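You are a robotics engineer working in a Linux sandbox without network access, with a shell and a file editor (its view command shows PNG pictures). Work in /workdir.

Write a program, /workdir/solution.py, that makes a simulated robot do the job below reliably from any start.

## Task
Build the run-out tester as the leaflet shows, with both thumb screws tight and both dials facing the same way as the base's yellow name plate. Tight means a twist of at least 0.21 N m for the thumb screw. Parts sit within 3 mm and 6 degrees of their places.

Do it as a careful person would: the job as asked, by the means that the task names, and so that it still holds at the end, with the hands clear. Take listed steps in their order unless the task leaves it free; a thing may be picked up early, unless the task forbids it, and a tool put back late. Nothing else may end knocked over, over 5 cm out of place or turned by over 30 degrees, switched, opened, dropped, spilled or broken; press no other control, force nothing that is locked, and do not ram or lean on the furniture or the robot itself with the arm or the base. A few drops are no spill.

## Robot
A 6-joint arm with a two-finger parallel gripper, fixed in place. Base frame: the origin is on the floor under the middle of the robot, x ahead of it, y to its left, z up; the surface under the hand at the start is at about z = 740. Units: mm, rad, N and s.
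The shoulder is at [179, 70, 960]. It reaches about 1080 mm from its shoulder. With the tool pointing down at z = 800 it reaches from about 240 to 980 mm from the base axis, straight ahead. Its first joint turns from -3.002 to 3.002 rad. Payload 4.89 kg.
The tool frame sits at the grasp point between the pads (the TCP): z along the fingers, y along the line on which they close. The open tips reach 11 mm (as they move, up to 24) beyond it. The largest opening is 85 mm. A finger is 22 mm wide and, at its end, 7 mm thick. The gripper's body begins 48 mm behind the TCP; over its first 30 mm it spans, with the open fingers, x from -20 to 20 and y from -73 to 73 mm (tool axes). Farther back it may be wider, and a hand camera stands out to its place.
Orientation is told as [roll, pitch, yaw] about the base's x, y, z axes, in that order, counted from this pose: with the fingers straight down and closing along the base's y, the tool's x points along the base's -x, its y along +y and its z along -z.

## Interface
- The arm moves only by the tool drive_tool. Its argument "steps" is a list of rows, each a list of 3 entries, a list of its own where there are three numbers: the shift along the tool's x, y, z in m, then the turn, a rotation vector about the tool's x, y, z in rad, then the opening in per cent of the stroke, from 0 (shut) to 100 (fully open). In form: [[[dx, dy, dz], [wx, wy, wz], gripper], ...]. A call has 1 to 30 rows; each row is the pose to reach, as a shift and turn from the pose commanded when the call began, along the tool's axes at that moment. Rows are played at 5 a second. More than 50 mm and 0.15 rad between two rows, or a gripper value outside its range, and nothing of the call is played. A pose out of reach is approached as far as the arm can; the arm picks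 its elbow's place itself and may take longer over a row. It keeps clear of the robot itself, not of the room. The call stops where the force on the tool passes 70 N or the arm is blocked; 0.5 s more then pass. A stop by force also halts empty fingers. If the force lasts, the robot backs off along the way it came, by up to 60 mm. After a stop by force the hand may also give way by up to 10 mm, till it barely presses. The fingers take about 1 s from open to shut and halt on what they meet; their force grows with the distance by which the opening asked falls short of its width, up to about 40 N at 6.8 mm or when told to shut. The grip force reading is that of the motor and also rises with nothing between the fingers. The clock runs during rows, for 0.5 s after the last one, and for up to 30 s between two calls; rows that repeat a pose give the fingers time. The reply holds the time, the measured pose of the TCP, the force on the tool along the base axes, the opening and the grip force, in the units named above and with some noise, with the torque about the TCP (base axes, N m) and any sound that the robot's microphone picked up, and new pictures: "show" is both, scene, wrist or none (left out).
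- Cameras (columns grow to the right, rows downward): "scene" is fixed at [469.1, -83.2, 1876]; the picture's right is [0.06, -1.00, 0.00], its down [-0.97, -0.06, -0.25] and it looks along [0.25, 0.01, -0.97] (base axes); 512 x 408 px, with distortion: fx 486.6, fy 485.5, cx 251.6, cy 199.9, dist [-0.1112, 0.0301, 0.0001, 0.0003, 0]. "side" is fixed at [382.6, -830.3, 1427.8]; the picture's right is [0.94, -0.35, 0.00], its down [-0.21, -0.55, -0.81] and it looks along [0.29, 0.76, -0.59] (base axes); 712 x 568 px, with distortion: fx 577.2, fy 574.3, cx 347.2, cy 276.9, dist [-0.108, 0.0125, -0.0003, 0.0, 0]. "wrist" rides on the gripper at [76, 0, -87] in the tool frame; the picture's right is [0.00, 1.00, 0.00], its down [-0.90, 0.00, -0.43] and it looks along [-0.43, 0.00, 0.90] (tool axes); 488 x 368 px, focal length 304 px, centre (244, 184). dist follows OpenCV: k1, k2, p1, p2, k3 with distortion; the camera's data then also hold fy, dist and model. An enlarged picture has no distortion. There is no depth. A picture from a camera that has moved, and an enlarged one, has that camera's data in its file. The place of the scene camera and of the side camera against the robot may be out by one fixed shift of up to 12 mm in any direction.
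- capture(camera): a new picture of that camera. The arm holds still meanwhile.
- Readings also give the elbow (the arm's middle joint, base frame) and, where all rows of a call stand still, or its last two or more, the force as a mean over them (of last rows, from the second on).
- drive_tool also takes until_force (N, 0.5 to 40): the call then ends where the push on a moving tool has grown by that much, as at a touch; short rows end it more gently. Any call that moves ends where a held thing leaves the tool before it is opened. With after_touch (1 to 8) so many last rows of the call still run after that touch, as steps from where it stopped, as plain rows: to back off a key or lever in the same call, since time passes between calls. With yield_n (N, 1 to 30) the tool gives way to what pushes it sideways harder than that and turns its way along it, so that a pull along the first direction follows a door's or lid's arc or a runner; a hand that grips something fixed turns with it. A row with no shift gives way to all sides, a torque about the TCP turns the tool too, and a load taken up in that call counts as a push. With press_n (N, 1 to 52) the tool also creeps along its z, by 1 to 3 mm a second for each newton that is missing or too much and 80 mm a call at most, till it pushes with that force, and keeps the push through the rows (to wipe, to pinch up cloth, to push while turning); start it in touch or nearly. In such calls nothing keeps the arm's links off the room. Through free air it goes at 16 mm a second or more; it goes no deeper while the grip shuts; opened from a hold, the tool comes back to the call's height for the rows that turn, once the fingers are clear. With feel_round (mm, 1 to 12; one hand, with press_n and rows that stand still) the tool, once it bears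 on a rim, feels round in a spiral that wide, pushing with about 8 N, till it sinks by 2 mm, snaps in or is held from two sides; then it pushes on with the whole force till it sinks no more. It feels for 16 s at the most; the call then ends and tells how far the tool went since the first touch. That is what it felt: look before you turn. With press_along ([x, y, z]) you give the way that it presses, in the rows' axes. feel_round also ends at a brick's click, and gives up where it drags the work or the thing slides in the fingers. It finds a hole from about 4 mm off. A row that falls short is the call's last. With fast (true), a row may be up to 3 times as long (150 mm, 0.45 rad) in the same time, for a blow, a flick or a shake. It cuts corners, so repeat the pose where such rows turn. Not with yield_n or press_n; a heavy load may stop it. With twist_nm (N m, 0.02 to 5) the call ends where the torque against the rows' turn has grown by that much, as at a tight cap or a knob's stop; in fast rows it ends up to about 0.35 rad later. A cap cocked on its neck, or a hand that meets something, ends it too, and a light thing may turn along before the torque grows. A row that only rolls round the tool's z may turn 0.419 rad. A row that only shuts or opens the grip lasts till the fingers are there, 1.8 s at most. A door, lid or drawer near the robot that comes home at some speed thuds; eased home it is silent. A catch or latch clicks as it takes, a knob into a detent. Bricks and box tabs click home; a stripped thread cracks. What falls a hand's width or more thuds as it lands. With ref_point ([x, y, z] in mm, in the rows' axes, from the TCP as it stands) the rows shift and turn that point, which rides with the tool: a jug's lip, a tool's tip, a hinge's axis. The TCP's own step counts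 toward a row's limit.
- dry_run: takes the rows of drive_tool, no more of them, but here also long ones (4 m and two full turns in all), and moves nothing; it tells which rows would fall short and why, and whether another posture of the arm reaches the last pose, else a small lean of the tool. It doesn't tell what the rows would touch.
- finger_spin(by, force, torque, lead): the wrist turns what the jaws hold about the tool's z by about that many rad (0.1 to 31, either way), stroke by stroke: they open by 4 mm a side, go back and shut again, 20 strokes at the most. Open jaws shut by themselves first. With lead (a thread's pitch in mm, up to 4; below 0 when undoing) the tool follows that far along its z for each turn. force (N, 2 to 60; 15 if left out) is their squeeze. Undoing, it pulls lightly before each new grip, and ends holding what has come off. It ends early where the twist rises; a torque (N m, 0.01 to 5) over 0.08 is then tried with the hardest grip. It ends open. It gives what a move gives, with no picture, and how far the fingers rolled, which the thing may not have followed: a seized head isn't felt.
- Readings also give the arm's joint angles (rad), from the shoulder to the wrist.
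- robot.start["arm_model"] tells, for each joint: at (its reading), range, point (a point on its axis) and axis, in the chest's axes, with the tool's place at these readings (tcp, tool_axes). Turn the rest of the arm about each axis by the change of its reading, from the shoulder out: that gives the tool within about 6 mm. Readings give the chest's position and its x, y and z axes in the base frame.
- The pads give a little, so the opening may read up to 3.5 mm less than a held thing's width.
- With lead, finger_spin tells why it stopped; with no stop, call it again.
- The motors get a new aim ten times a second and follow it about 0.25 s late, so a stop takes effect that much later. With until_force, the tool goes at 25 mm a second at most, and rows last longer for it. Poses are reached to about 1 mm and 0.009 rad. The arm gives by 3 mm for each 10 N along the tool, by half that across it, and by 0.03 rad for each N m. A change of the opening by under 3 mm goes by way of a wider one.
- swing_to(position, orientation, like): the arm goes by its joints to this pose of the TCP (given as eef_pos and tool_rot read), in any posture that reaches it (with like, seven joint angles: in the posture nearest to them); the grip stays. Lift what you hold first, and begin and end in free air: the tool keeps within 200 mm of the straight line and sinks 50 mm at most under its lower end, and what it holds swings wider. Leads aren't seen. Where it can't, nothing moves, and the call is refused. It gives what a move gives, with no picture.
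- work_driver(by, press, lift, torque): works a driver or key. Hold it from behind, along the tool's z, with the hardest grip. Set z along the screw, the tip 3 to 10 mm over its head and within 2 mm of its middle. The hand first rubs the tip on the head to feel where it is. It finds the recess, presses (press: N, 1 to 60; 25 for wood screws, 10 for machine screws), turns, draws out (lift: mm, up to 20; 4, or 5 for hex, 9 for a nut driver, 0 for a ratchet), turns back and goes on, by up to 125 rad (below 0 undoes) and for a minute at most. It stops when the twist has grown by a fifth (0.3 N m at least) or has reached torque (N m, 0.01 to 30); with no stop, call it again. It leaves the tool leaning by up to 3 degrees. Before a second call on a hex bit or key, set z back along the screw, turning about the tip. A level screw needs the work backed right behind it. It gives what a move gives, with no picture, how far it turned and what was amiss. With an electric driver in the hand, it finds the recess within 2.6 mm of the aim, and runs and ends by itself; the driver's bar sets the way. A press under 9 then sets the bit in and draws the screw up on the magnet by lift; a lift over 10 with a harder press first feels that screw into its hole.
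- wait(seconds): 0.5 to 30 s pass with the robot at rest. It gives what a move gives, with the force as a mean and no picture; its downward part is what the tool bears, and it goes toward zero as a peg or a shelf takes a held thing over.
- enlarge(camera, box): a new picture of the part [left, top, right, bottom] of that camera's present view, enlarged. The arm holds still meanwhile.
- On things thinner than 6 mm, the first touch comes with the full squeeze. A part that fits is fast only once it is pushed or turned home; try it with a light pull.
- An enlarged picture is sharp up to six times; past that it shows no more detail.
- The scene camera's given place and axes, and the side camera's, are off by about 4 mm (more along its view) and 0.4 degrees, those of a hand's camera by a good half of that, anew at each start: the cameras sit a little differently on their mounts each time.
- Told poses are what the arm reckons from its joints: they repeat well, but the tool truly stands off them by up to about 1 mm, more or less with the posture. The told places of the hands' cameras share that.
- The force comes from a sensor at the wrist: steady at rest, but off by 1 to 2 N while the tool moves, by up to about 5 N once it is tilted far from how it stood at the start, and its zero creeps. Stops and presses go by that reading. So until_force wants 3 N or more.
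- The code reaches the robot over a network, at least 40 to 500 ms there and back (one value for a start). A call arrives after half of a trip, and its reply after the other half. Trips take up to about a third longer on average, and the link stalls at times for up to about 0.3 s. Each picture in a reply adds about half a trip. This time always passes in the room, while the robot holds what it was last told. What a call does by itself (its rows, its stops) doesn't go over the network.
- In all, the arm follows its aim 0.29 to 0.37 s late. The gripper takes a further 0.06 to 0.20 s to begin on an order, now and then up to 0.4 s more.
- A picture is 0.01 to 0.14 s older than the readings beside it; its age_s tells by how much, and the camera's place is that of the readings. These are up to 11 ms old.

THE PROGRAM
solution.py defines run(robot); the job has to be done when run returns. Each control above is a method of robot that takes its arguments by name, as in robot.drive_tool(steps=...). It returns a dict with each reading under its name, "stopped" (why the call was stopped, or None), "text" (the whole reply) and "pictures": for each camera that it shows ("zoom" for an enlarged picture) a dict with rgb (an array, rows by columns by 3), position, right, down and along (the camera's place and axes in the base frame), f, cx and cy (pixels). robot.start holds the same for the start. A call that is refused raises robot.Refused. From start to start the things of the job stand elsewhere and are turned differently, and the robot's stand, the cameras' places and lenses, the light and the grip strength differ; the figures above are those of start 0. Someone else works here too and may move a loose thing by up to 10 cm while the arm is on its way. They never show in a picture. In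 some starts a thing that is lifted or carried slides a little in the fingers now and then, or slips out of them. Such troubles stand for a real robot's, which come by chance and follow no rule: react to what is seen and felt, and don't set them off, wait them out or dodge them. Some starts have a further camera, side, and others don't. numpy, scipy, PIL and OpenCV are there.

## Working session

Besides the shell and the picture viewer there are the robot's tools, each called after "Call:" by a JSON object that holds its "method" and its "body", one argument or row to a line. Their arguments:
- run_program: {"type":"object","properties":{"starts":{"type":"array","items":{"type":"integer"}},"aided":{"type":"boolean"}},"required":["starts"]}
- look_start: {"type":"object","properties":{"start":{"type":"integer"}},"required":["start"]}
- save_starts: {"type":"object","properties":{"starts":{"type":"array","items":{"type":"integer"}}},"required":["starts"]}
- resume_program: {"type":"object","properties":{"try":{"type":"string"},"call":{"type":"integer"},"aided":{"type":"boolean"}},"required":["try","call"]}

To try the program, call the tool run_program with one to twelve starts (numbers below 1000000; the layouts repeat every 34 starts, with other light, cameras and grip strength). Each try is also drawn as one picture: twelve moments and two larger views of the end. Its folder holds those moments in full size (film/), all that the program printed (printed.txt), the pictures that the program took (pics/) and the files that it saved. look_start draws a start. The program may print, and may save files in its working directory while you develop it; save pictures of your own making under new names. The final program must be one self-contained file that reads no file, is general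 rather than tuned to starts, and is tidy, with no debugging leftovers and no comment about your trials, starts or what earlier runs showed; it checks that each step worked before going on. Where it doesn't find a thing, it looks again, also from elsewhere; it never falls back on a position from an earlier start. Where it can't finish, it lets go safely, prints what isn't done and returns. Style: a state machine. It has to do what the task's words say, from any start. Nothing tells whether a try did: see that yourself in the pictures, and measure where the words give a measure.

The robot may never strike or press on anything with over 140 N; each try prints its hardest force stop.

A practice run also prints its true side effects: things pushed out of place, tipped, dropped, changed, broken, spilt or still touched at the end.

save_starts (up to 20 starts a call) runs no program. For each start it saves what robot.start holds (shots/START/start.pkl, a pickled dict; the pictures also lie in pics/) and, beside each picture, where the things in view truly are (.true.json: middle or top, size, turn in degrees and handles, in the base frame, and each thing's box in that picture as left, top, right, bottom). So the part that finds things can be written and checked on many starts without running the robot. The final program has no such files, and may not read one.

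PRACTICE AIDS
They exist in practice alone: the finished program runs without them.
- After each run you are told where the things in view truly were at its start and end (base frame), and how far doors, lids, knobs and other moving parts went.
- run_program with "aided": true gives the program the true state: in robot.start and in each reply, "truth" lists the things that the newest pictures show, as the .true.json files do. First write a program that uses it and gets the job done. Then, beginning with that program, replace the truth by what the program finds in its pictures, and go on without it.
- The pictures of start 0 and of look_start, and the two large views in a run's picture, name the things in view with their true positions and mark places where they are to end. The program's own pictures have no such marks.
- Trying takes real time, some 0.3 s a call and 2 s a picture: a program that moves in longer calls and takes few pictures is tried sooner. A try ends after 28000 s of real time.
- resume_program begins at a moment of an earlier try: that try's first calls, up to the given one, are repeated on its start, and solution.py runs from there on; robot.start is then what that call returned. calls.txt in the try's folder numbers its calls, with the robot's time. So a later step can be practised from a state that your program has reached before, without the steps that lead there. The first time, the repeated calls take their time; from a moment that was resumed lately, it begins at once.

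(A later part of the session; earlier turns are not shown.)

```bash
cd /workdir && ls && wc -l src/*.py dev/*.py && cat dev/hooks.py && cat /tmp/cfg.py
```

```text
dev
pics
runs
shots
solution.py
src
start0
    99 src/a_head.py
   218 src/b_shapes.py
   191 src/c_vision.py
   369 src/d_survey.py
   176 src/e_arm.py
   321 src/f_plan.py
   525 src/g_job.py
    37 dev/brief.py
     6 dev/build.py
    36 dev/dims.py
     6 dev/ed.py
   107 dev/hooks.py
  1899 dev/lib.py
    12 dev/mont.py
    13 dev/mos0.py
     8 dev/ph.py
     9 dev/plan0.py
    36 dev/refine.py
    15 dev/s.py
    39 dev/show.py
    18 dev/t1.py
    12 dev/t2.py
    47 dev/t3.py
    18 dev/t4.py
    13 dev/t5.py
    11 dev/t6.py
    23 dev/t7.py
    28 dev/util.py
    55 dev/xlib.py
  4347 total
# ======================= development instrumentation (not part of the final program)
import pickle as _pk, time as _tm, os as _os, traceback as _tb, sys as _sys
np.set_printoptions(precision=2, suppress=True, linewidth=200)
_log = None; _N = dict(calls=0, photo=0, t0=_tm.time()); _JOB = [None]
def LOG(*a):
    global _log
    if _log is None: _log = open('log.txt', 'w')
    _log.write(' '.join(('%.2f' % x) if isinstance(x, (float, np.floating)) else str(x) for x in a) + '\n'); _log.flush()
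_STD = ('time_s', 'eef_pos', 'tool_rot', 'contact_force', 'ft_torque', 'width', 'gripper_force', 'joint angles', 'elbow', 'chest position', 'chest axes')
class _Proxy:
    def __init__(s, r): s.r = r; s.start = r.start; s.truth = None
    def __getattr__(s, name):
        if name == 'Refused': return s.r.Refused
        def call(**k):
            _N['calls'] += 1
            r = getattr(s.r, name)(**k)
            if r.get('truth'): s.truth = r['truth']
            if 'eef_pos' in r:
                extra = [l for l in r['text'].split('\n') if l.split(':')[0] not in _STD and l.strip() and not l.startswith(('mean force','joints allow','hardest press','stops so far','stopped in'))]
                LOG('   #%d' % _N['calls'], name[:5], len(k.get('steps', [])), {a: b for a, b in k.items() if a not in ('steps', 'press_along')} or '', 't%.0f' % r['time_s'], r['eef_pos'], 'F', r['contact_force'], *(['T', r['ft_torque']] if name != 'drive_tool' else []), 'w', r['width'], (r['stopped'] or '').replace('the force on the tool changed by as much as was asked; the commanded pose now lies on the row\'s line, as far along as the tool got','TOUCH'), extra or '')
            return r
        return call
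_fit = fit
_items = []
def fit(shape, T, views, *a, **k):
    f = _fit(shape, T, views, *a, **k)
    who = _sys._getframe(1).f_code.co_name
    if who == 'measure_mate': who = 'aim'
    if who == 'look' and shape is not _JOB[0].part.shape: who = 'nb'
    if who not in ('explain_patch', '<genexpr>', '<listcomp>'):
        LOG('   fit', who, shape.name, 'score', f.score, 'n', f.samples, 'moved', apply(f.T, shape.middle) - apply(T, shape.middle), 'rot', rotvec(f.T[:3, :3] @ T[:3, :3].T) / DEG, 'at', apply(f.T, shape.middle))
        _items.append((shape.name, f.T, f.score, [(getattr(v, 'tag', None) or _TAG.get(id(v.rgb)), v.T) for v in views], who))
    return f
_TAG = {}; _KEEP = []
_photo = Arm.photo
def _photo2(self, *a, **k):
    v = _photo(self, *a, **k); _N['photo'] += 1; v.tag = 'p%03d' % _N['photo']; _TAG[id(v.rgb)] = v.tag; _KEEP[:] = _KEEP[-8:] + [v.rgb]
    _os.makedirs('views', exist_ok=True)
    cv2.imwrite('views/%s.png' % v.tag, v.rgb[..., ::-1])
    j = _JOB[0]
    _pk.dump(dict(T=v.T, f=v.f, centre=v.centre, tool=self.T, width=self.width, opening=self.opening, in_hand=j.in_hand, gain=j.gain, things=[(t.shape.name, t.T, t.built, t is j.part) for t in j.things], truth=self.robot.truth), open('views/%s.pkl' % v.tag, 'wb'))
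    LOG('   photo', v.tag, '#%d' % _N['calls'], 'f', round(v.f)); return v
Arm.photo = _photo2
_isc = in_standard_colours
def in_standard_colours(view, *a):
    v, g = _isc(view, *a); v.tag = getattr(view, 'tag', None); return v, g
_map = Arm.scene_map
def _map2(self):
    v = _map(self); _N['photo'] += 1; v.tag = 'p%03d' % _N['photo']; _os.makedirs('views', exist_ok=True)
    cv2.imwrite('views/%s.png' % v.tag, np.clip(v.rgb[..., ::-1], 0, 255).astype(np.uint8))
    _pk.dump(dict(T=v.T, f=v.f, centre=v.centre, truth=self.robot.truth, scene=True, error=_JOB[0].scene_error), open('views/%s.pkl' % v.tag, 'wb')); LOG('   map', v.tag); return v
Arm.scene_map = _map2
_find = Chart.find
def _find2(self, shape, *a):
    fs = _find(self, shape, *a)
    for f in fs[:1]: LOG('   find', shape.name, f.score, apply(f.T, shape.middle), 'z', f.T[:3, 2], 'next', [('%.2f' % g.score, '%.1f' % g.T[2, 2]) for g in fs[1:3]])
    return fs
Chart.find = _find2
_lean = fit_leaning
def fit_leaning(shape, T, views):
    f = _lean(shape, T, views); LOG('   leaning', f.score, 'moved', apply(f.T, shape.middle) - apply(T, shape.middle), 'rot', rotvec(f.T[:3, :3] @ T[:3, :3].T) / DEG)
    _items.append((shape.name, f.T, f.score, [(getattr(v, 'tag', None), v.T) for v in views], 'leaning')); return f
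def _wrap(name):
    f = getattr(Job, name)
    def g(self):
        _JOB[0] = self
        LOG('==', name, self.seat and '%d:%s' % (self.seats.index(self.seat), self.seat.shape.name), self.part and self.part.shape.name, 'aside' if self.waiting else '', 'call', _N['calls'], 'real %.0f' % (_tm.time() - _N['t0']))
        _os.makedirs('states', exist_ok=True)
        if name in ('choose', 'insert', 'tighten', 'look'): _pk.dump(_dump(self), open('states/%04d_%s.pkl' % (_N['calls'], name), 'wb'))
        if STOP_AT(self, name): return None
        try: nxt = f(self)
        finally: _pk.dump(_items, open('fits.pkl', 'wb'))
        if name == 'plan' and self.move:
            m = self.move; LOG('   move cost', m.cost, 'w', m.width, 'open', m.take.opening, 'take', m.take.cost, 'tilt %.0f' % (angle_between(m.take.T[:3, 2], -EZ) / DEG), 'G', grasps_of(self.part.shape)[0][m.grasp][:3, 2:].T.ravel(), 'aside' if m.aside else '')
        return nxt
    g.__name__ = name; setattr(Job, name, g)
_SH = {s.name: s for s in [*STOCK, LEAFLET]}
def _dump(j):
    ix = lambda t: j.things.index(t) if t in j.things else None
    d = {k: v for k, v in j.__dict__.items() if k not in ('arm', 'seats', 'things', 'base', 'seat', 'part', 'phantoms', 'waiting', 'move', 'leave')}
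    flat = lambda o: o and {k: (flat(v) if isinstance(v, Stance) else v) for k, v in o.__dict__.items()}
    return dict(d=d, things=[dict(t.__dict__, shape=t.shape.name) for t in j.things], base=ix(j.base), part=ix(j.part), seat=j.seat and j.seats.index(j.seat), seats=[ix(s.part) for s in j.seats],
                move=flat(j.move), leave=flat(getattr(j, 'leave', None)), arm={k: getattr(j.arm, k) for k in ('goal', 'opening', 'in_step', 'mount')}, lens=(j.arm.lens.rgb.shape, j.arm.lens.f, j.arm.lens.centre), q=j.arm.q)
def _restore(j, s):
    j.__dict__.update(s['d']); j.waiting = []; j.things = [Thing(**dict(t, shape=_SH[t['shape']])) for t in s['things']]
    at = lambda i: None if i is None else j.things[i]
    j.base, j.part, j.seat = at(s['base']), at(s['part']), None if s['seat'] is None else j.seats[s['seat']]
    for seat, i in zip(j.seats, s['seats']): seat.part = at(i)
    j.move = s['move'] and Move(**dict({'source': None, **s['move']}, take=Stance(**s['move']['take']))); j.leave = s['leave'] and Stance(**s['leave'])
    j.arm.__dict__.update(s['arm']); j.arm.lens = View(np.zeros(s['lens'][0], np.uint8), np.eye(4), *s['lens'][1:])
STATES = [n for n in ('survey', 'sweep', 'choose', 'look', 'plan', 'pick', 'carry', 'aim', 'put_down', 'insert', 'check', 'tighten', 'finish', 'inspect', 'push', 'find_base', 'give_up', 'drag', 'set_aside') if hasattr(Job, n)]
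for _n in STATES: _wrap(_n)
_sb = Job.setback
def _sb2(self, what): LOG('!! setback', what); return _sb(self, what)
Job.setback = _sb2
STOP_AT = lambda job, name: False
RESUME = None
_run = run
def run(robot):
    try:
        if not RESUME: return _run(_Proxy(robot))
        first = _pk.load(open('/workdir/shots/0/start.pkl', 'rb')); p = _Proxy(robot); p.start = dict(first, **{k: v for k, v in robot.start.items() if k != 'pictures'})
        job = Job(p); _restore(job, _pk.load(open(RESUME, 'rb'))); state = getattr(job, RESUME[:-4].split('/')[-1][5:]); _N['calls'] = int(RESUME.split('/')[-1][:4])
        job.seat.setbacks = 0
        while state: state = state()
    except Exception:
        LOG(_tb.format_exc()); print(_tb.format_exc()[-600:])
RESUME='/workdir/runs/010_start3/states/0282_look.pkl'
```

```bash
cd /workdir && cat src/g_job.py
```

```text
# ---------------------------------------------------------------- the job

PARK = pose([200, -380, 1090], rot(-1.2 * EZ) @ TOOL_DOWN)
# What is on the table, in the order in which it is best told apart.
STOCK = {BASE: 1, BRIDGE: 1, SCREW_RACK: 1, PIN_RACK: 1, CRADLE: 1, DIAL: 2, VEE: 2, SCREW: 2,
         COLLAR: 2, PIN: 1, STOP: 1, BUSH: 2, PILLAR: 2, BAR: 1, DOWEL: 4}
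BAR_PLAY = 6.0
THREAD_PITCH, THREAD_LENGTH, TIGHT = 1.25, 9.0, 0.3


@dataclass(eq=False)
class Seat:
    """A part's place on the base. The part slides into it by depth, and the fingers stay over floor."""
    shape: Shape
    place: np.ndarray
    depth: float
    floor: float
    mate: "Seat" = None
    part: Thing = None
    setbacks: int = 0


def leaflet_steps():
    """The seats in the leaflet's order."""
    ends, sides = (-PILLAR_X, PILLAR_X), (-BUSH_X, BUSH_X)
    bridge = Seat(BRIDGE, pose([0, 0, 86]), 8, 75)
    collars = [Seat(COLLAR, pose([x, 0, 95]), 3, 98, bridge) for x in ends]
    bushes = [Seat(BUSH, pose([x, 0, 87]), 11, 98, bridge) for x in sides]
    return [*(Seat(DOWEL, pose([x, y, 13]), 14, BASE_TOP) for x, y in DOWEL_HOLES),
            *(Seat(VEE, pose([x, 0, BASE_TOP]), 18, BASE_TOP) for x in (-66, 66)),
            Seat(STOP, pose([STOP_X, 0, 13]), 14, BASE_TOP),
            Seat(BAR, pose([-87, 0, 59.5], lying(0)), 18, BASE_TOP),
            *(Seat(PILLAR, pose([x, 0, BASE_TOP - SOCKET_DEPTH]), SOCKET_DEPTH, BASE_TOP) for x in ends),
            bridge, *collars,
            *(Seat(SCREW, pose([x, 0, 21]), 87, 108, collar) for x, collar in zip(ends, collars)),
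            Seat(PIN, pose([0, 0, 65.5]), 32.5, 98, bridge), *bushes,
            *(Seat(DIAL, pose([x, 0, 65]), 42, 98, bush) for x, bush in zip(sides, bushes))]


class Stuck(Exception):
    """The job cannot go on."""


class Job:
    """A state machine: each state is a method that returns the next one."""

    def __init__(self, robot):
        self.arm, self.seats, self.things = Arm(robot), leaflet_steps(), []
        self.base = self.table = self.gain = self.scene_error = None
        self.seat = self.part = self.move = self.leave = self.in_hand = None
        self.phantoms, self.misses, self.waiting = [], [], []
        self.trouble = None

    # ------------------------------------------------------------ helpers

    def others(self, *without):
        """The things on the table, but for these and the one in the hand."""
        return [t for t in self.things if t not in without and (t is not self.part or self.in_hand is None)]

    def room(self, *without):
        return Room(self.arm.linkage, self.others(*without))

    def screens(self, *without):
        held = [] if self.in_hand is None or self.part in without else [(self.part.shape, self.arm.T @ self.in_hand)]
        return [(t.shape, t.T) for t in self.others(*without)] + held

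    def loose(self, shape):
        return [t for t in self.things if t.shape is shape and not t.built]

    def missing(self):
        return [s for s, count in STOCK.items() if sum(t.shape is s for t in self.things) < count]

    def neighbours(self, part, distance):
        """The things within a distance of a part, the nearest first."""
        tree = cKDTree(part.points)
        gaps = {t: tree.query(t.points[::3], distance_upper_bound=distance)[0].min() for t in self.others(part)
                if norm(t.middle - part.middle) < t.shape.radius + part.shape.radius + distance}
        return sorted((t for t in gaps if gaps[t] < distance), key=gaps.get)

    def movable(self, thing):
        return thing.shape in GRIPS and not thing.built and thing not in self.waiting

    def lift_for(self, part):
        """How far a part has to rise to be free of what is round it."""
        points, low = self.room(part).points, part.points[:, 2].min()
        beside = cKDTree(part.points[:, :2]).query(points[:, :2], distance_upper_bound=8)[0] < 8
        return max(STANDOFF, min(points[beside, 2].max(initial=0) - low + 12, 110))

    def burdens(self, part):
        """The loose parts that lie on a part."""
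        above = (part.points[::2, None] + np.outer(np.arange(4, 60, 3), EZ)).reshape(-1, 3)
        return [t for t in self.neighbours(part, 30) if self.movable(t) and t.middle[2] > part.middle[2] - 2
                and t.shape.inside(apply(inv(t.T), above), -1.0).sum() > 3]

    def travel(self, T, opening=STROKE):
        """Goes to a pose by a way that clears everything; an empty hand takes that opening. Tells whether it got there."""
        arm = self.arm
        held = None if self.in_hand is None else (self.part.shape, self.in_hand)
        poses = self.room().route(arm.q, arm.linkage.joints(T), arm.width if held else max(arm.width, opening), held)
        if poses is None:
            return False
        arm.opening = arm.opening if held else opening
        done = arm.drive([*poses[:-1], T], rest=2)
        arm.settle()
        return done

    def look_from(self, target, distance, slant, avoid=None):
        T = self.room(self.part).viewpoint(target, distance, slant, self.arm.mount, self.arm.q, STROKE, avoid)
        return T is not None and self.travel(T)

    def chart(self, points=None, margin=0):
        """A picture of the hand camera in which to find things."""
        view, self.gain = in_standard_colours(self.arm.photo(points, margin), self.things, self.gain)
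        return Chart(view)

    def move_base(self, T):
        change = T @ inv(self.base.T)
        for thing in self.things:
            thing.T = change @ thing.T if thing.built else thing.T

    def seat_pose(self, seat):
        T = self.base.T @ seat.place
        if seat.mate:
            mate, nominal = seat.mate.part.T, self.base.T @ seat.mate.place
            point = apply(mate @ inv(nominal), T[:3, 3]) if seat.mate.shape is BRIDGE else mate[:3, 3]
            T = pose([*point[:2], T[2, 3]], T[:3, :3])
        return T

    def seat_site(self, room):
        seat = self.seat
        return Site(room, seat.shape, self.seat_pose(seat), LEAVING, self.base.T[2, 3] + seat.floor, seat.depth + 45,
                    aimed=seat.shape is not BAR)

    def holding(self):
        return self.move.width - 4.5 < self.arm.width < self.move.width + 3

    def setback(self, what):
        print(f"{self.seat.shape.name}: {what}")
        self.seat.setbacks += 1
        if self.seat.setbacks > 14:
            raise Stuck(what)

    def start_over(self, what):
        """Gives up what is known of the loose things' places."""
        self.setback(what)
        self.part = self.in_hand = None
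        return self.survey

    # ------------------------------------------------------------ finding things

    def survey(self):
        """Maps the table with the scene camera."""
        self.travel(PARK)
        view = self.arm.scene_map()
        if self.scene_error is None:
            self.calibrate(view)
        view.T = self.scene_error @ view.T
        chart = Chart(view)
        leaflet = Thing(LEAFLET, chart.find_leaflet().T)
        chart.explain(leaflet)
        self.table = chart.table_outline()
        chart.keep_to(self.table)
        for base in chart.find(BASE, 0.35)[:1]:
            if gap(base.T, self.base.T)[0] > 3:
                self.move_base(base.T)
        built = [t for t in self.things if t.built]
        for thing in built:
            chart.explain(thing)
        self.things = [leaflet, *built] + [self.part] * (self.in_hand is not None)
        self.take_stock(chart)
        return self.choose if self.in_hand is None else self.carry

    def take_stock(self, chart):
        """Adds the missing things that a chart shows."""
        for shape in STOCK:
            while shape in self.missing():
                found = [Thing(shape, f.T) for f in chart.find(shape, 0.28)]
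                found = [t for t in found if all(p.shape is not shape or norm(t.middle - p.middle) > 10 for p in self.phantoms)]
                if not found:
                    break
                self.things.append(found[0])
                chart.explain(found[0])

    def calibrate(self, scene):
        """Finds the errors of both cameras' given places from pictures of the base."""
        arm, chart = self.arm, Chart(scene)
        leaflet = Thing(LEAFLET, chart.find_leaflet().T)
        chart.explain(leaflet)
        seen = fit(BASE, chart.find(BASE, 0)[0].T, [scene], (5, 5, 20), LEVEL_TURN)
        self.base = Thing(BASE, pose([*seen.T[:2, 3], TABLE_Z], seen.T[:3, :3]), True)
        self.things, views = [leaflet, self.base], []
        outward = azimuth(seen.T[:3, 3] - arm.linkage.shoulder)
        for height, yaw in ((260, -1.7), (260, 0), (260, 1.7), (135, 1.7), (135, 0), (135, -1.7)):
            if self.travel(pose(self.base.T[:3, 3] + height * EZ, rot((outward + yaw) * EZ) @ TOOL_DOWN)):
                views.append(arm.photo())
        poses = [self.base.T @ turn(a * DEG * EZ) for a in (-1, 0, 1)]
        rough = search(BASE, poses, [Responses(v, 3.0) for v in views[:3]], 35, 1.5)[0]
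        error, (found,) = fit_mount([(BASE, rough.T, views, True)], 5.0)
        if found.score < 0.3:
            raise Stuck("the base was not found")
        arm.mount, self.base.T = arm.mount @ error, found.T
        self.scene_error = found.T @ inv(seen.T)
        self.gain = in_standard_colours(views[1], self.things, None)[1]

    def sweep(self):
        """Goes over the table with the hand camera for a part that the scene camera does not show."""
        spots = [np.array([x, y, TABLE_Z]) for x, y in product(range(460, 1100, 190), range(-600, 520, 220))]
        spots = [p for p in spots if cv2.pointPolygonTest(self.table[:, :2].astype(np.float32), p[:2], True) > -40]
        for spot in sorted(spots, key=lambda p: norm(p - self.base.middle)):
            if self.look_from(spot, 300, 10 * DEG * (self.seat.setbacks % 3)):
                chart = self.chart()
                chart.keep_to(self.table)
                for thing in self.things:
                    chart.explain(thing)
                self.take_stock(chart)
            if self.loose(self.seat.shape):
                return self.choose
        self.phantoms = []
        return self.start_over("it was not found")

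    # ------------------------------------------------------------ choosing

    def choose(self):
        """Picks the next seat and a part for it."""
        seat = next((s for s in self.seats if s.part is None), None)
        if seat is not self.seat:
            self.seat, self.misses = seat, []
        if seat is None or self.trouble:
            return self.finish
        parts = self.loose(seat.shape)
        if not parts:
            self.part = None
            return self.sweep
        if self.part not in parts:
            self.part = min(parts, key=lambda t: (len(self.burdens(t)), len(self.neighbours(t, 20)), norm(t.middle - self.base.middle)))
        self.waiting = []
        return self.look

    def turn_to(self, other):
        """Lets the part wait while another is set aside."""
        self.setback(f"the {other.shape.name} is in the way")
        self.waiting.append(self.part)
        self.part = other
        return self.look

    def look(self):
        """Measures the part and its neighbours with the hand camera, from two sides where there is doubt."""
        part, shape = self.part, self.part.shape
        distance = 210 + 0.5 * shape.radius
        for other in self.burdens(part):
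            return self.turn_to(other)
        if not self.look_from(part.middle, distance, 0):
            return self.start_over("there is no view of it")
        chart = self.chart(part.points, 32)
        views = [chart.view]
        for thing in self.neighbours(part, 110):
            if not thing.built:
                found = fit(thing.shape, thing.T, views, (1.5, 1.5, 0.01), (1e-4, 1e-4, 0.005), 2.5, self.screens(thing))
                thing.T = found.T if found.score > 0.4 and found.samples > 40 else thing.T
            chart.explain(thing)
        finds = chart.find(shape, 0.25)
        known = fit(shape, part.T, views, LEVEL, LEVEL_TURN, 2.5, self.screens(part))
        if known.score > 0.4 and not any(same_place(shape, known.T, f.T) for f in finds):
            finds = sorted([*finds, Find(known.T, known.score - 0.05, 0.05)], key=lambda f: -f.score)
        if not finds:
            self.phantoms.append(part)
            return self.start_over("it is not where it was")
        finds = [f for f in finds if f.score > finds[0].score - 0.1 and norm(apply(f.T, shape.middle) - apply(finds[0].T, shape.middle)) < 25]
        found = fit(shape, finds[0].T, views, LEVEL, LEVEL_TURN, 1.5)
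        part.T = found.T
        if len(finds) > 1 or found.score < 0.5 or self.neighbours(part, 6):
            if self.look_from(part.middle, distance, 40 * DEG, unit(part.middle - chart.view.eye)):
                views.append(self.arm.photo(np.vstack([part.points, part.points + 25 * EZ]), 15))
                for view in views:
                    view.screens += self.screens(part)
                part.T = likeliest_pose(shape, finds, views)
        return self.plan

    def best_way(self, room, part, to_seat):
        """The best move that brings a part to the seat or nearer to it, or else just out of the way."""
        target, lift = self.seat_site(room) if to_seat else None, self.lift_for(part)
        sideways = unit(np.cross(part.middle - self.arm.linkage.shoulder, EZ))
        for lean in (0, 8 * DEG, 16 * DEG) if part.shape is BRIDGE else (0,):
            T = turned_about(part.T, part.middle, rot(lean * sideways))
            source = Site(room, part.shape, shifted(T, 12 * lean * EZ), TAKING, rise=lift, misses=self.misses)
            move = target and best_move(source, target)
            if not move or move.cost > 8:
                move = cheapest([move, staging_move(source, target, self.table)])
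            if move:
                return move
        return None

    def plan(self):
        """Chooses how to move the part, or which other part to set aside first."""
        part, to_seat = self.part, not self.waiting
        for other in self.burdens(part):
            return self.turn_to(other)
        self.move = self.best_way(self.room(part), part, to_seat)
        if not self.move or to_seat and self.move.take.cost > 3:
            options = {}
            for other in filter(self.movable, self.neighbours(part, 45)[:4]):
                after = self.best_way(self.room(part, other), part, to_seat)
                if after and (not self.move or after.cost < self.move.cost - 2):
                    first = self.best_way(self.room(other), other, False)
                    options[other] = after.cost + (first.cost if first else 40)
            if options and (not self.move or min(options.values()) < self.move.cost):
                return self.turn_to(min(options, key=options.get))
        return self.pick if self.move else self.start_over("there is no way to grip it")

    # ------------------------------------------------------------ moving a part

    def pick(self):
        """Checks the part's place from just above, grips it and lifts it."""
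        arm, part, take = self.arm, self.part, self.move.take
        if not self.travel(shifted(take.T, STANDOFF * EZ), take.opening):
            self.misses.append(take.T)
            return self.start_over("the way to it is blocked")
        found = fit(part.shape, part.T, [arm.photo(part.points)], (2, 2, 0.1), LEVEL_TURN, 2.5, self.screens(part))
        if found.score < 0.3:
            self.setback("it has moved")
            return self.look
        T, held = found.T @ inv(part.T) @ take.T, inv(take.T) @ self.move.source
        part.T = found.T
        arm.line(shifted(T, 35 * EZ), rest=0)
        arm.line(T, 4.0, until_force=6)
        trouble = "the fingers met something"
        if gap(arm.T, T)[0] < 2.5:
            held = shifted(held, (inv(arm.T) @ T)[:3, 3] * [1, 0, 1])
            arm.grip(0)
            trouble = None if self.holding() else "the grip failed"
        if trouble:
            self.misses.append(T)
            arm.grip(take.opening)
            arm.rise(STANDOFF)
            self.setback(trouble)
            return self.look
        self.in_hand = held
        arm.rise(self.lift_for(part))
        return self.carry if self.holding() else self.start_over("it slipped out")

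    def carry(self):
        """Brings the part over its target, and checks that the base is where it was."""
        arm, room, aside = self.arm, self.room(), self.move.aside
        site = Site(room, self.part.shape, self.move.target, LEAVING) if aside else self.seat_site(room)
        self.leave = site.stance(self.move.grasp)
        if self.leave.T is None:
            self.setback("there is no room at the target")
            return self.set_aside
        arrived = self.travel(shifted(self.leave.T, (45 + (0 if aside else self.seat.depth)) * EZ))
        if not self.holding():
            return self.start_over("it slipped out")
        if not arrived:
            self.setback("the way to the seat is blocked")
            return self.survey
        if not aside:
            found = fit(BASE, self.base.T, [arm.photo()], (3, 3, 0.01), LEVEL_TURN, 4.0, self.screens(self.base))
            if found.score < 0.2 and found.samples > 100:
                self.setback("the base is not where it was")
                return self.survey
            if found.score > 0.3 and found.samples > 100:
                self.move_base(found.T)
        return self.aim

    def set_aside(self):
        """Looks for a free spot on which the part can be left as it is held."""
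        room, shape = self.room(), self.part.shape
        poses = [T for kind in range(len(RESTS[shape])) for T in staging_poses(room, self.table, shape, kind)]
        for T in poses:
            if Site(room, shape, T, LEAVING).stance(self.move.grasp).T is not None:
                self.move = replace(self.move, target=T, aside=True)
                return self.carry
        raise Stuck("there is no room to put it down")

    def measure_in_hand(self, view):
        """Finds where the part sits between the fingers; it may have slid or turned there."""
        shape, held = self.part.shape, self.in_hand
        own = [View(view.rgb, self.arm.mount, view.f, view.centre, [(view.screens[0][0], np.eye(4))])]
        tilt = (0.06, 0.06, 0.06) if shape is DIAL else (0.02, 0.06, 0.02)
        found = fit(shape, held, own, (0.35, 0.2, 0.6), tilt, 2.0)
        if found.score < 0.5 or norm(apply(found.T, shape.middle) - apply(held, shape.middle)) > 1.5:
            grip = (tip_reach(self.move.width) - 7) * EZ
            starts = [shifted(turned_about(held, grip, rot(a * DEG * EY)), [x, 0, z])
                      for x, z, a in product((-5, 0, 5), (-3, 0, 3, 6), (-18, -9, -4, 0, 4, 9, 18))]
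            other = max((fit(shape, T, own, (1.5, 0.2, 2), tilt, 2.5) for T in starts), key=lambda f: f.score)
            found = other if other.score > found.score + 0.06 else found
        return found

    def tool_for(self, target):
        """The tool's pose that puts the held part at a target, turned as little as may be from the present."""
        now, shape = self.arm.T @ self.in_hand, self.part.shape
        T = min(twins(shape, target), key=lambda P: gap(P, now)[1])
        if shape.round:
            T = pose(T[:3, 3], align(now[:3, 2], T[:3, 2]) @ now[:3, :3])
        return T @ inv(self.in_hand)

    def measure_mate(self, view):
        """Finds, in a close picture, the thing that the part goes into."""
        mate = self.seat.mate.part if self.seat.mate else self.base
        found = fit(mate.shape, mate.T, [view], (0.7, 0.7, 0.01), (1e-4, 1e-4, 0.002), 2.0, self.screens(mate))
        if found.score > 0.35 and self.seat.mate:
            mate.T = found.T
        elif found.score > 0.35:
            self.move_base(found.T)

    def aim(self):
        """Measures part and seat in one picture, close to each other."""
        arm, seat, part = self.arm, self.seat, self.part
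        target, depth = (self.move.target, 0) if self.move.aside else (self.seat_pose(seat), seat.depth)
        arm.line(shifted(self.tool_for(target), (depth + 16) * EZ), 8.0, rest=2, until_force=8)
        arm.settle()
        if not self.holding():
            return self.start_over("it slipped out")
        points = apply(arm.T @ self.in_hand, part.shape.points)
        view = arm.photo(np.vstack([points, points[points[:, 2] < points[:, 2].min() + 3] - 22 * EZ]), 12)
        found = self.measure_in_hand(view)
        if found.score > 0.25:
            self.in_hand = found.T
        if self.move.aside:
            return self.put_down
        self.measure_mate(view)
        return self.insert

    def let_go(self):
        arm = self.arm
        self.part.T, self.in_hand = arm.T @ self.in_hand, None
        arm.grip(self.leave.opening)
        arm.rise(STANDOFF)

    def put_down(self):
        """Lowers the part onto the table."""
        arm, T = self.arm, self.tool_for(self.move.target)
        arm.line(shifted(T, 5 * EZ), 5.0, until_force=6)
        arm.line(shifted(T, -4 * EZ), 1.0, until_force=3)
        self.let_go()
        self.part.T = resting(self.part.shape, self.move.target[:3, :3], self.part.middle, TABLE_Z)
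        self.part = self.waiting[0] if self.waiting else self.part
        return self.choose

    def insert(self):
        """Slides the part into its seat and pushes it home. The bar goes in clear of the end stop."""
        arm, seat = self.arm, self.seat
        T = shifted(self.tool_for(self.seat_pose(seat)), BAR_PLAY * (seat.shape is BAR) * self.base.T[:3, 0])
        arm.line(shifted(T, (seat.depth + 5) * EZ), 5.0, until_force=8)
        arm.line(shifted(T, -6 * EZ), 2.0, until_force=8)
        short = arm.T[2, 3] - T[2, 3]
        for feel in (short > max(seat.depth - 5, 1.2), True, True):
            short = arm.press(15, **({"feel_round": 4} if feel else {}))[2, 3] - T[2, 3]
            if short < 2.2 or seat.shape is BAR:
                break
        if not self.holding():
            arm.rise(seat.depth + STANDOFF)
            return self.start_over("it slipped out")
        if short > 2.8:
            arm.rise(seat.depth + 30 - min(short, seat.depth))
            self.setback("it does not go in")
            return self.aim if seat.setbacks % 3 else self.set_aside
        if seat.shape is BAR:
            self.slide_to_stop()
        self.let_go()
        return self.check

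    def slide_to_stop(self):
        arm, along = self.arm, self.base.T[:3, 0]
        start = shifted(arm.T, 1.2 * EZ)
        arm.line(start, 1.0, rest=2)
        if arm.line(shifted(start, -(BAR_PLAY + 6) * along), 1.0, until_force=4):
            arm.line(shifted(start, -BAR_PLAY * along), 2.0)
        arm.line(shifted(arm.goal, 0.6 * along - 1.0 * EZ), 1.0)

    def check(self):
        """Looks whether the part sits in its seat."""
        seat, part = self.seat, self.part
        view = self.arm.photo(apply(self.seat_pose(seat), part.shape.points), 16)
        T = self.seat_pose(seat)
        fits = {z: fit(part.shape, shifted(T, z * EZ), [view], (0.2, 0.2, 3), (0.005, 0.005, 0.1), 2.0, self.screens(part))
                for z in (0, 4, 8, 13)}
        found = fits[max(fits, key=lambda z: fits[z].score - 0.08 * (z > 0))]
        if found.score < 0.3 or found.T[2, 3] > T[2, 3] + 3.2 or gap(found.T, T)[1] > 4 * DEG:
            self.setback("it does not sit right")
            part.T = found.T
            return self.look
        part.T, part.built, seat.part = pose([*found.T[:2, 3], T[2, 3]], T[:3, :3]), True, part
        return self.tighten if seat.shape is SCREW else self.choose

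    def tighten(self):
        """Grips the screw's head from above and turns it down until it is tight."""
        arm, part = self.arm, self.part
        head = apply(part.T, 110 * EZ) + (tip_reach(29.6) - 7) * EZ
        T = pose(head, rot((azimuth(head - arm.linkage.shoulder) - 0.2) * EZ) @ TOOL_DOWN)
        self.travel(shifted(T, 40 * EZ), 42)
        arm.photo(part.points)
        arm.line(T, 4.0, until_force=6)
        for _ in range(3):
            arm.spin(by=31, force=15, torque=TIGHT, lead=THREAD_PITCH)
        arm.rise(STANDOFF)
        arm.photo(part.points)
        part.T = shifted(part.T, -THREAD_LENGTH * EZ)
        return self.choose

    def give_up(self):
        """Frees the hand. If even setting the part aside fails, it is lowered onto whatever is under it."""
        if self.in_hand is not None:
            self.arm.line(shifted(self.arm.goal, (TABLE_Z - self.arm.goal[2, 3]) * EZ), 4.0, until_force=4)
            self.leave = Stance(0, self.arm.T, self.arm.width + 10)
            self.let_go()
        return self.finish

    def finish(self):
        """Takes the hand away and reports."""
        self.travel(PARK)
        undone = [seat.shape.name for seat in self.seats if seat.part is None]
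        print(f"Stopped, as {self.trouble}. Not done: {', '.join(undone)}." if self.trouble else "The run-out tester is built.")


def run(robot):
    job = Job(robot)
    state, stops = job.survey, 0
    while state and stops < 3:
        try:
            state = state()
        except (Stuck, robot.Refused) as trouble:
            job.trouble, stops = job.trouble or str(trouble), stops + 1
            state = job.set_aside if job.in_hand is not None and stops == 1 else job.give_up
```

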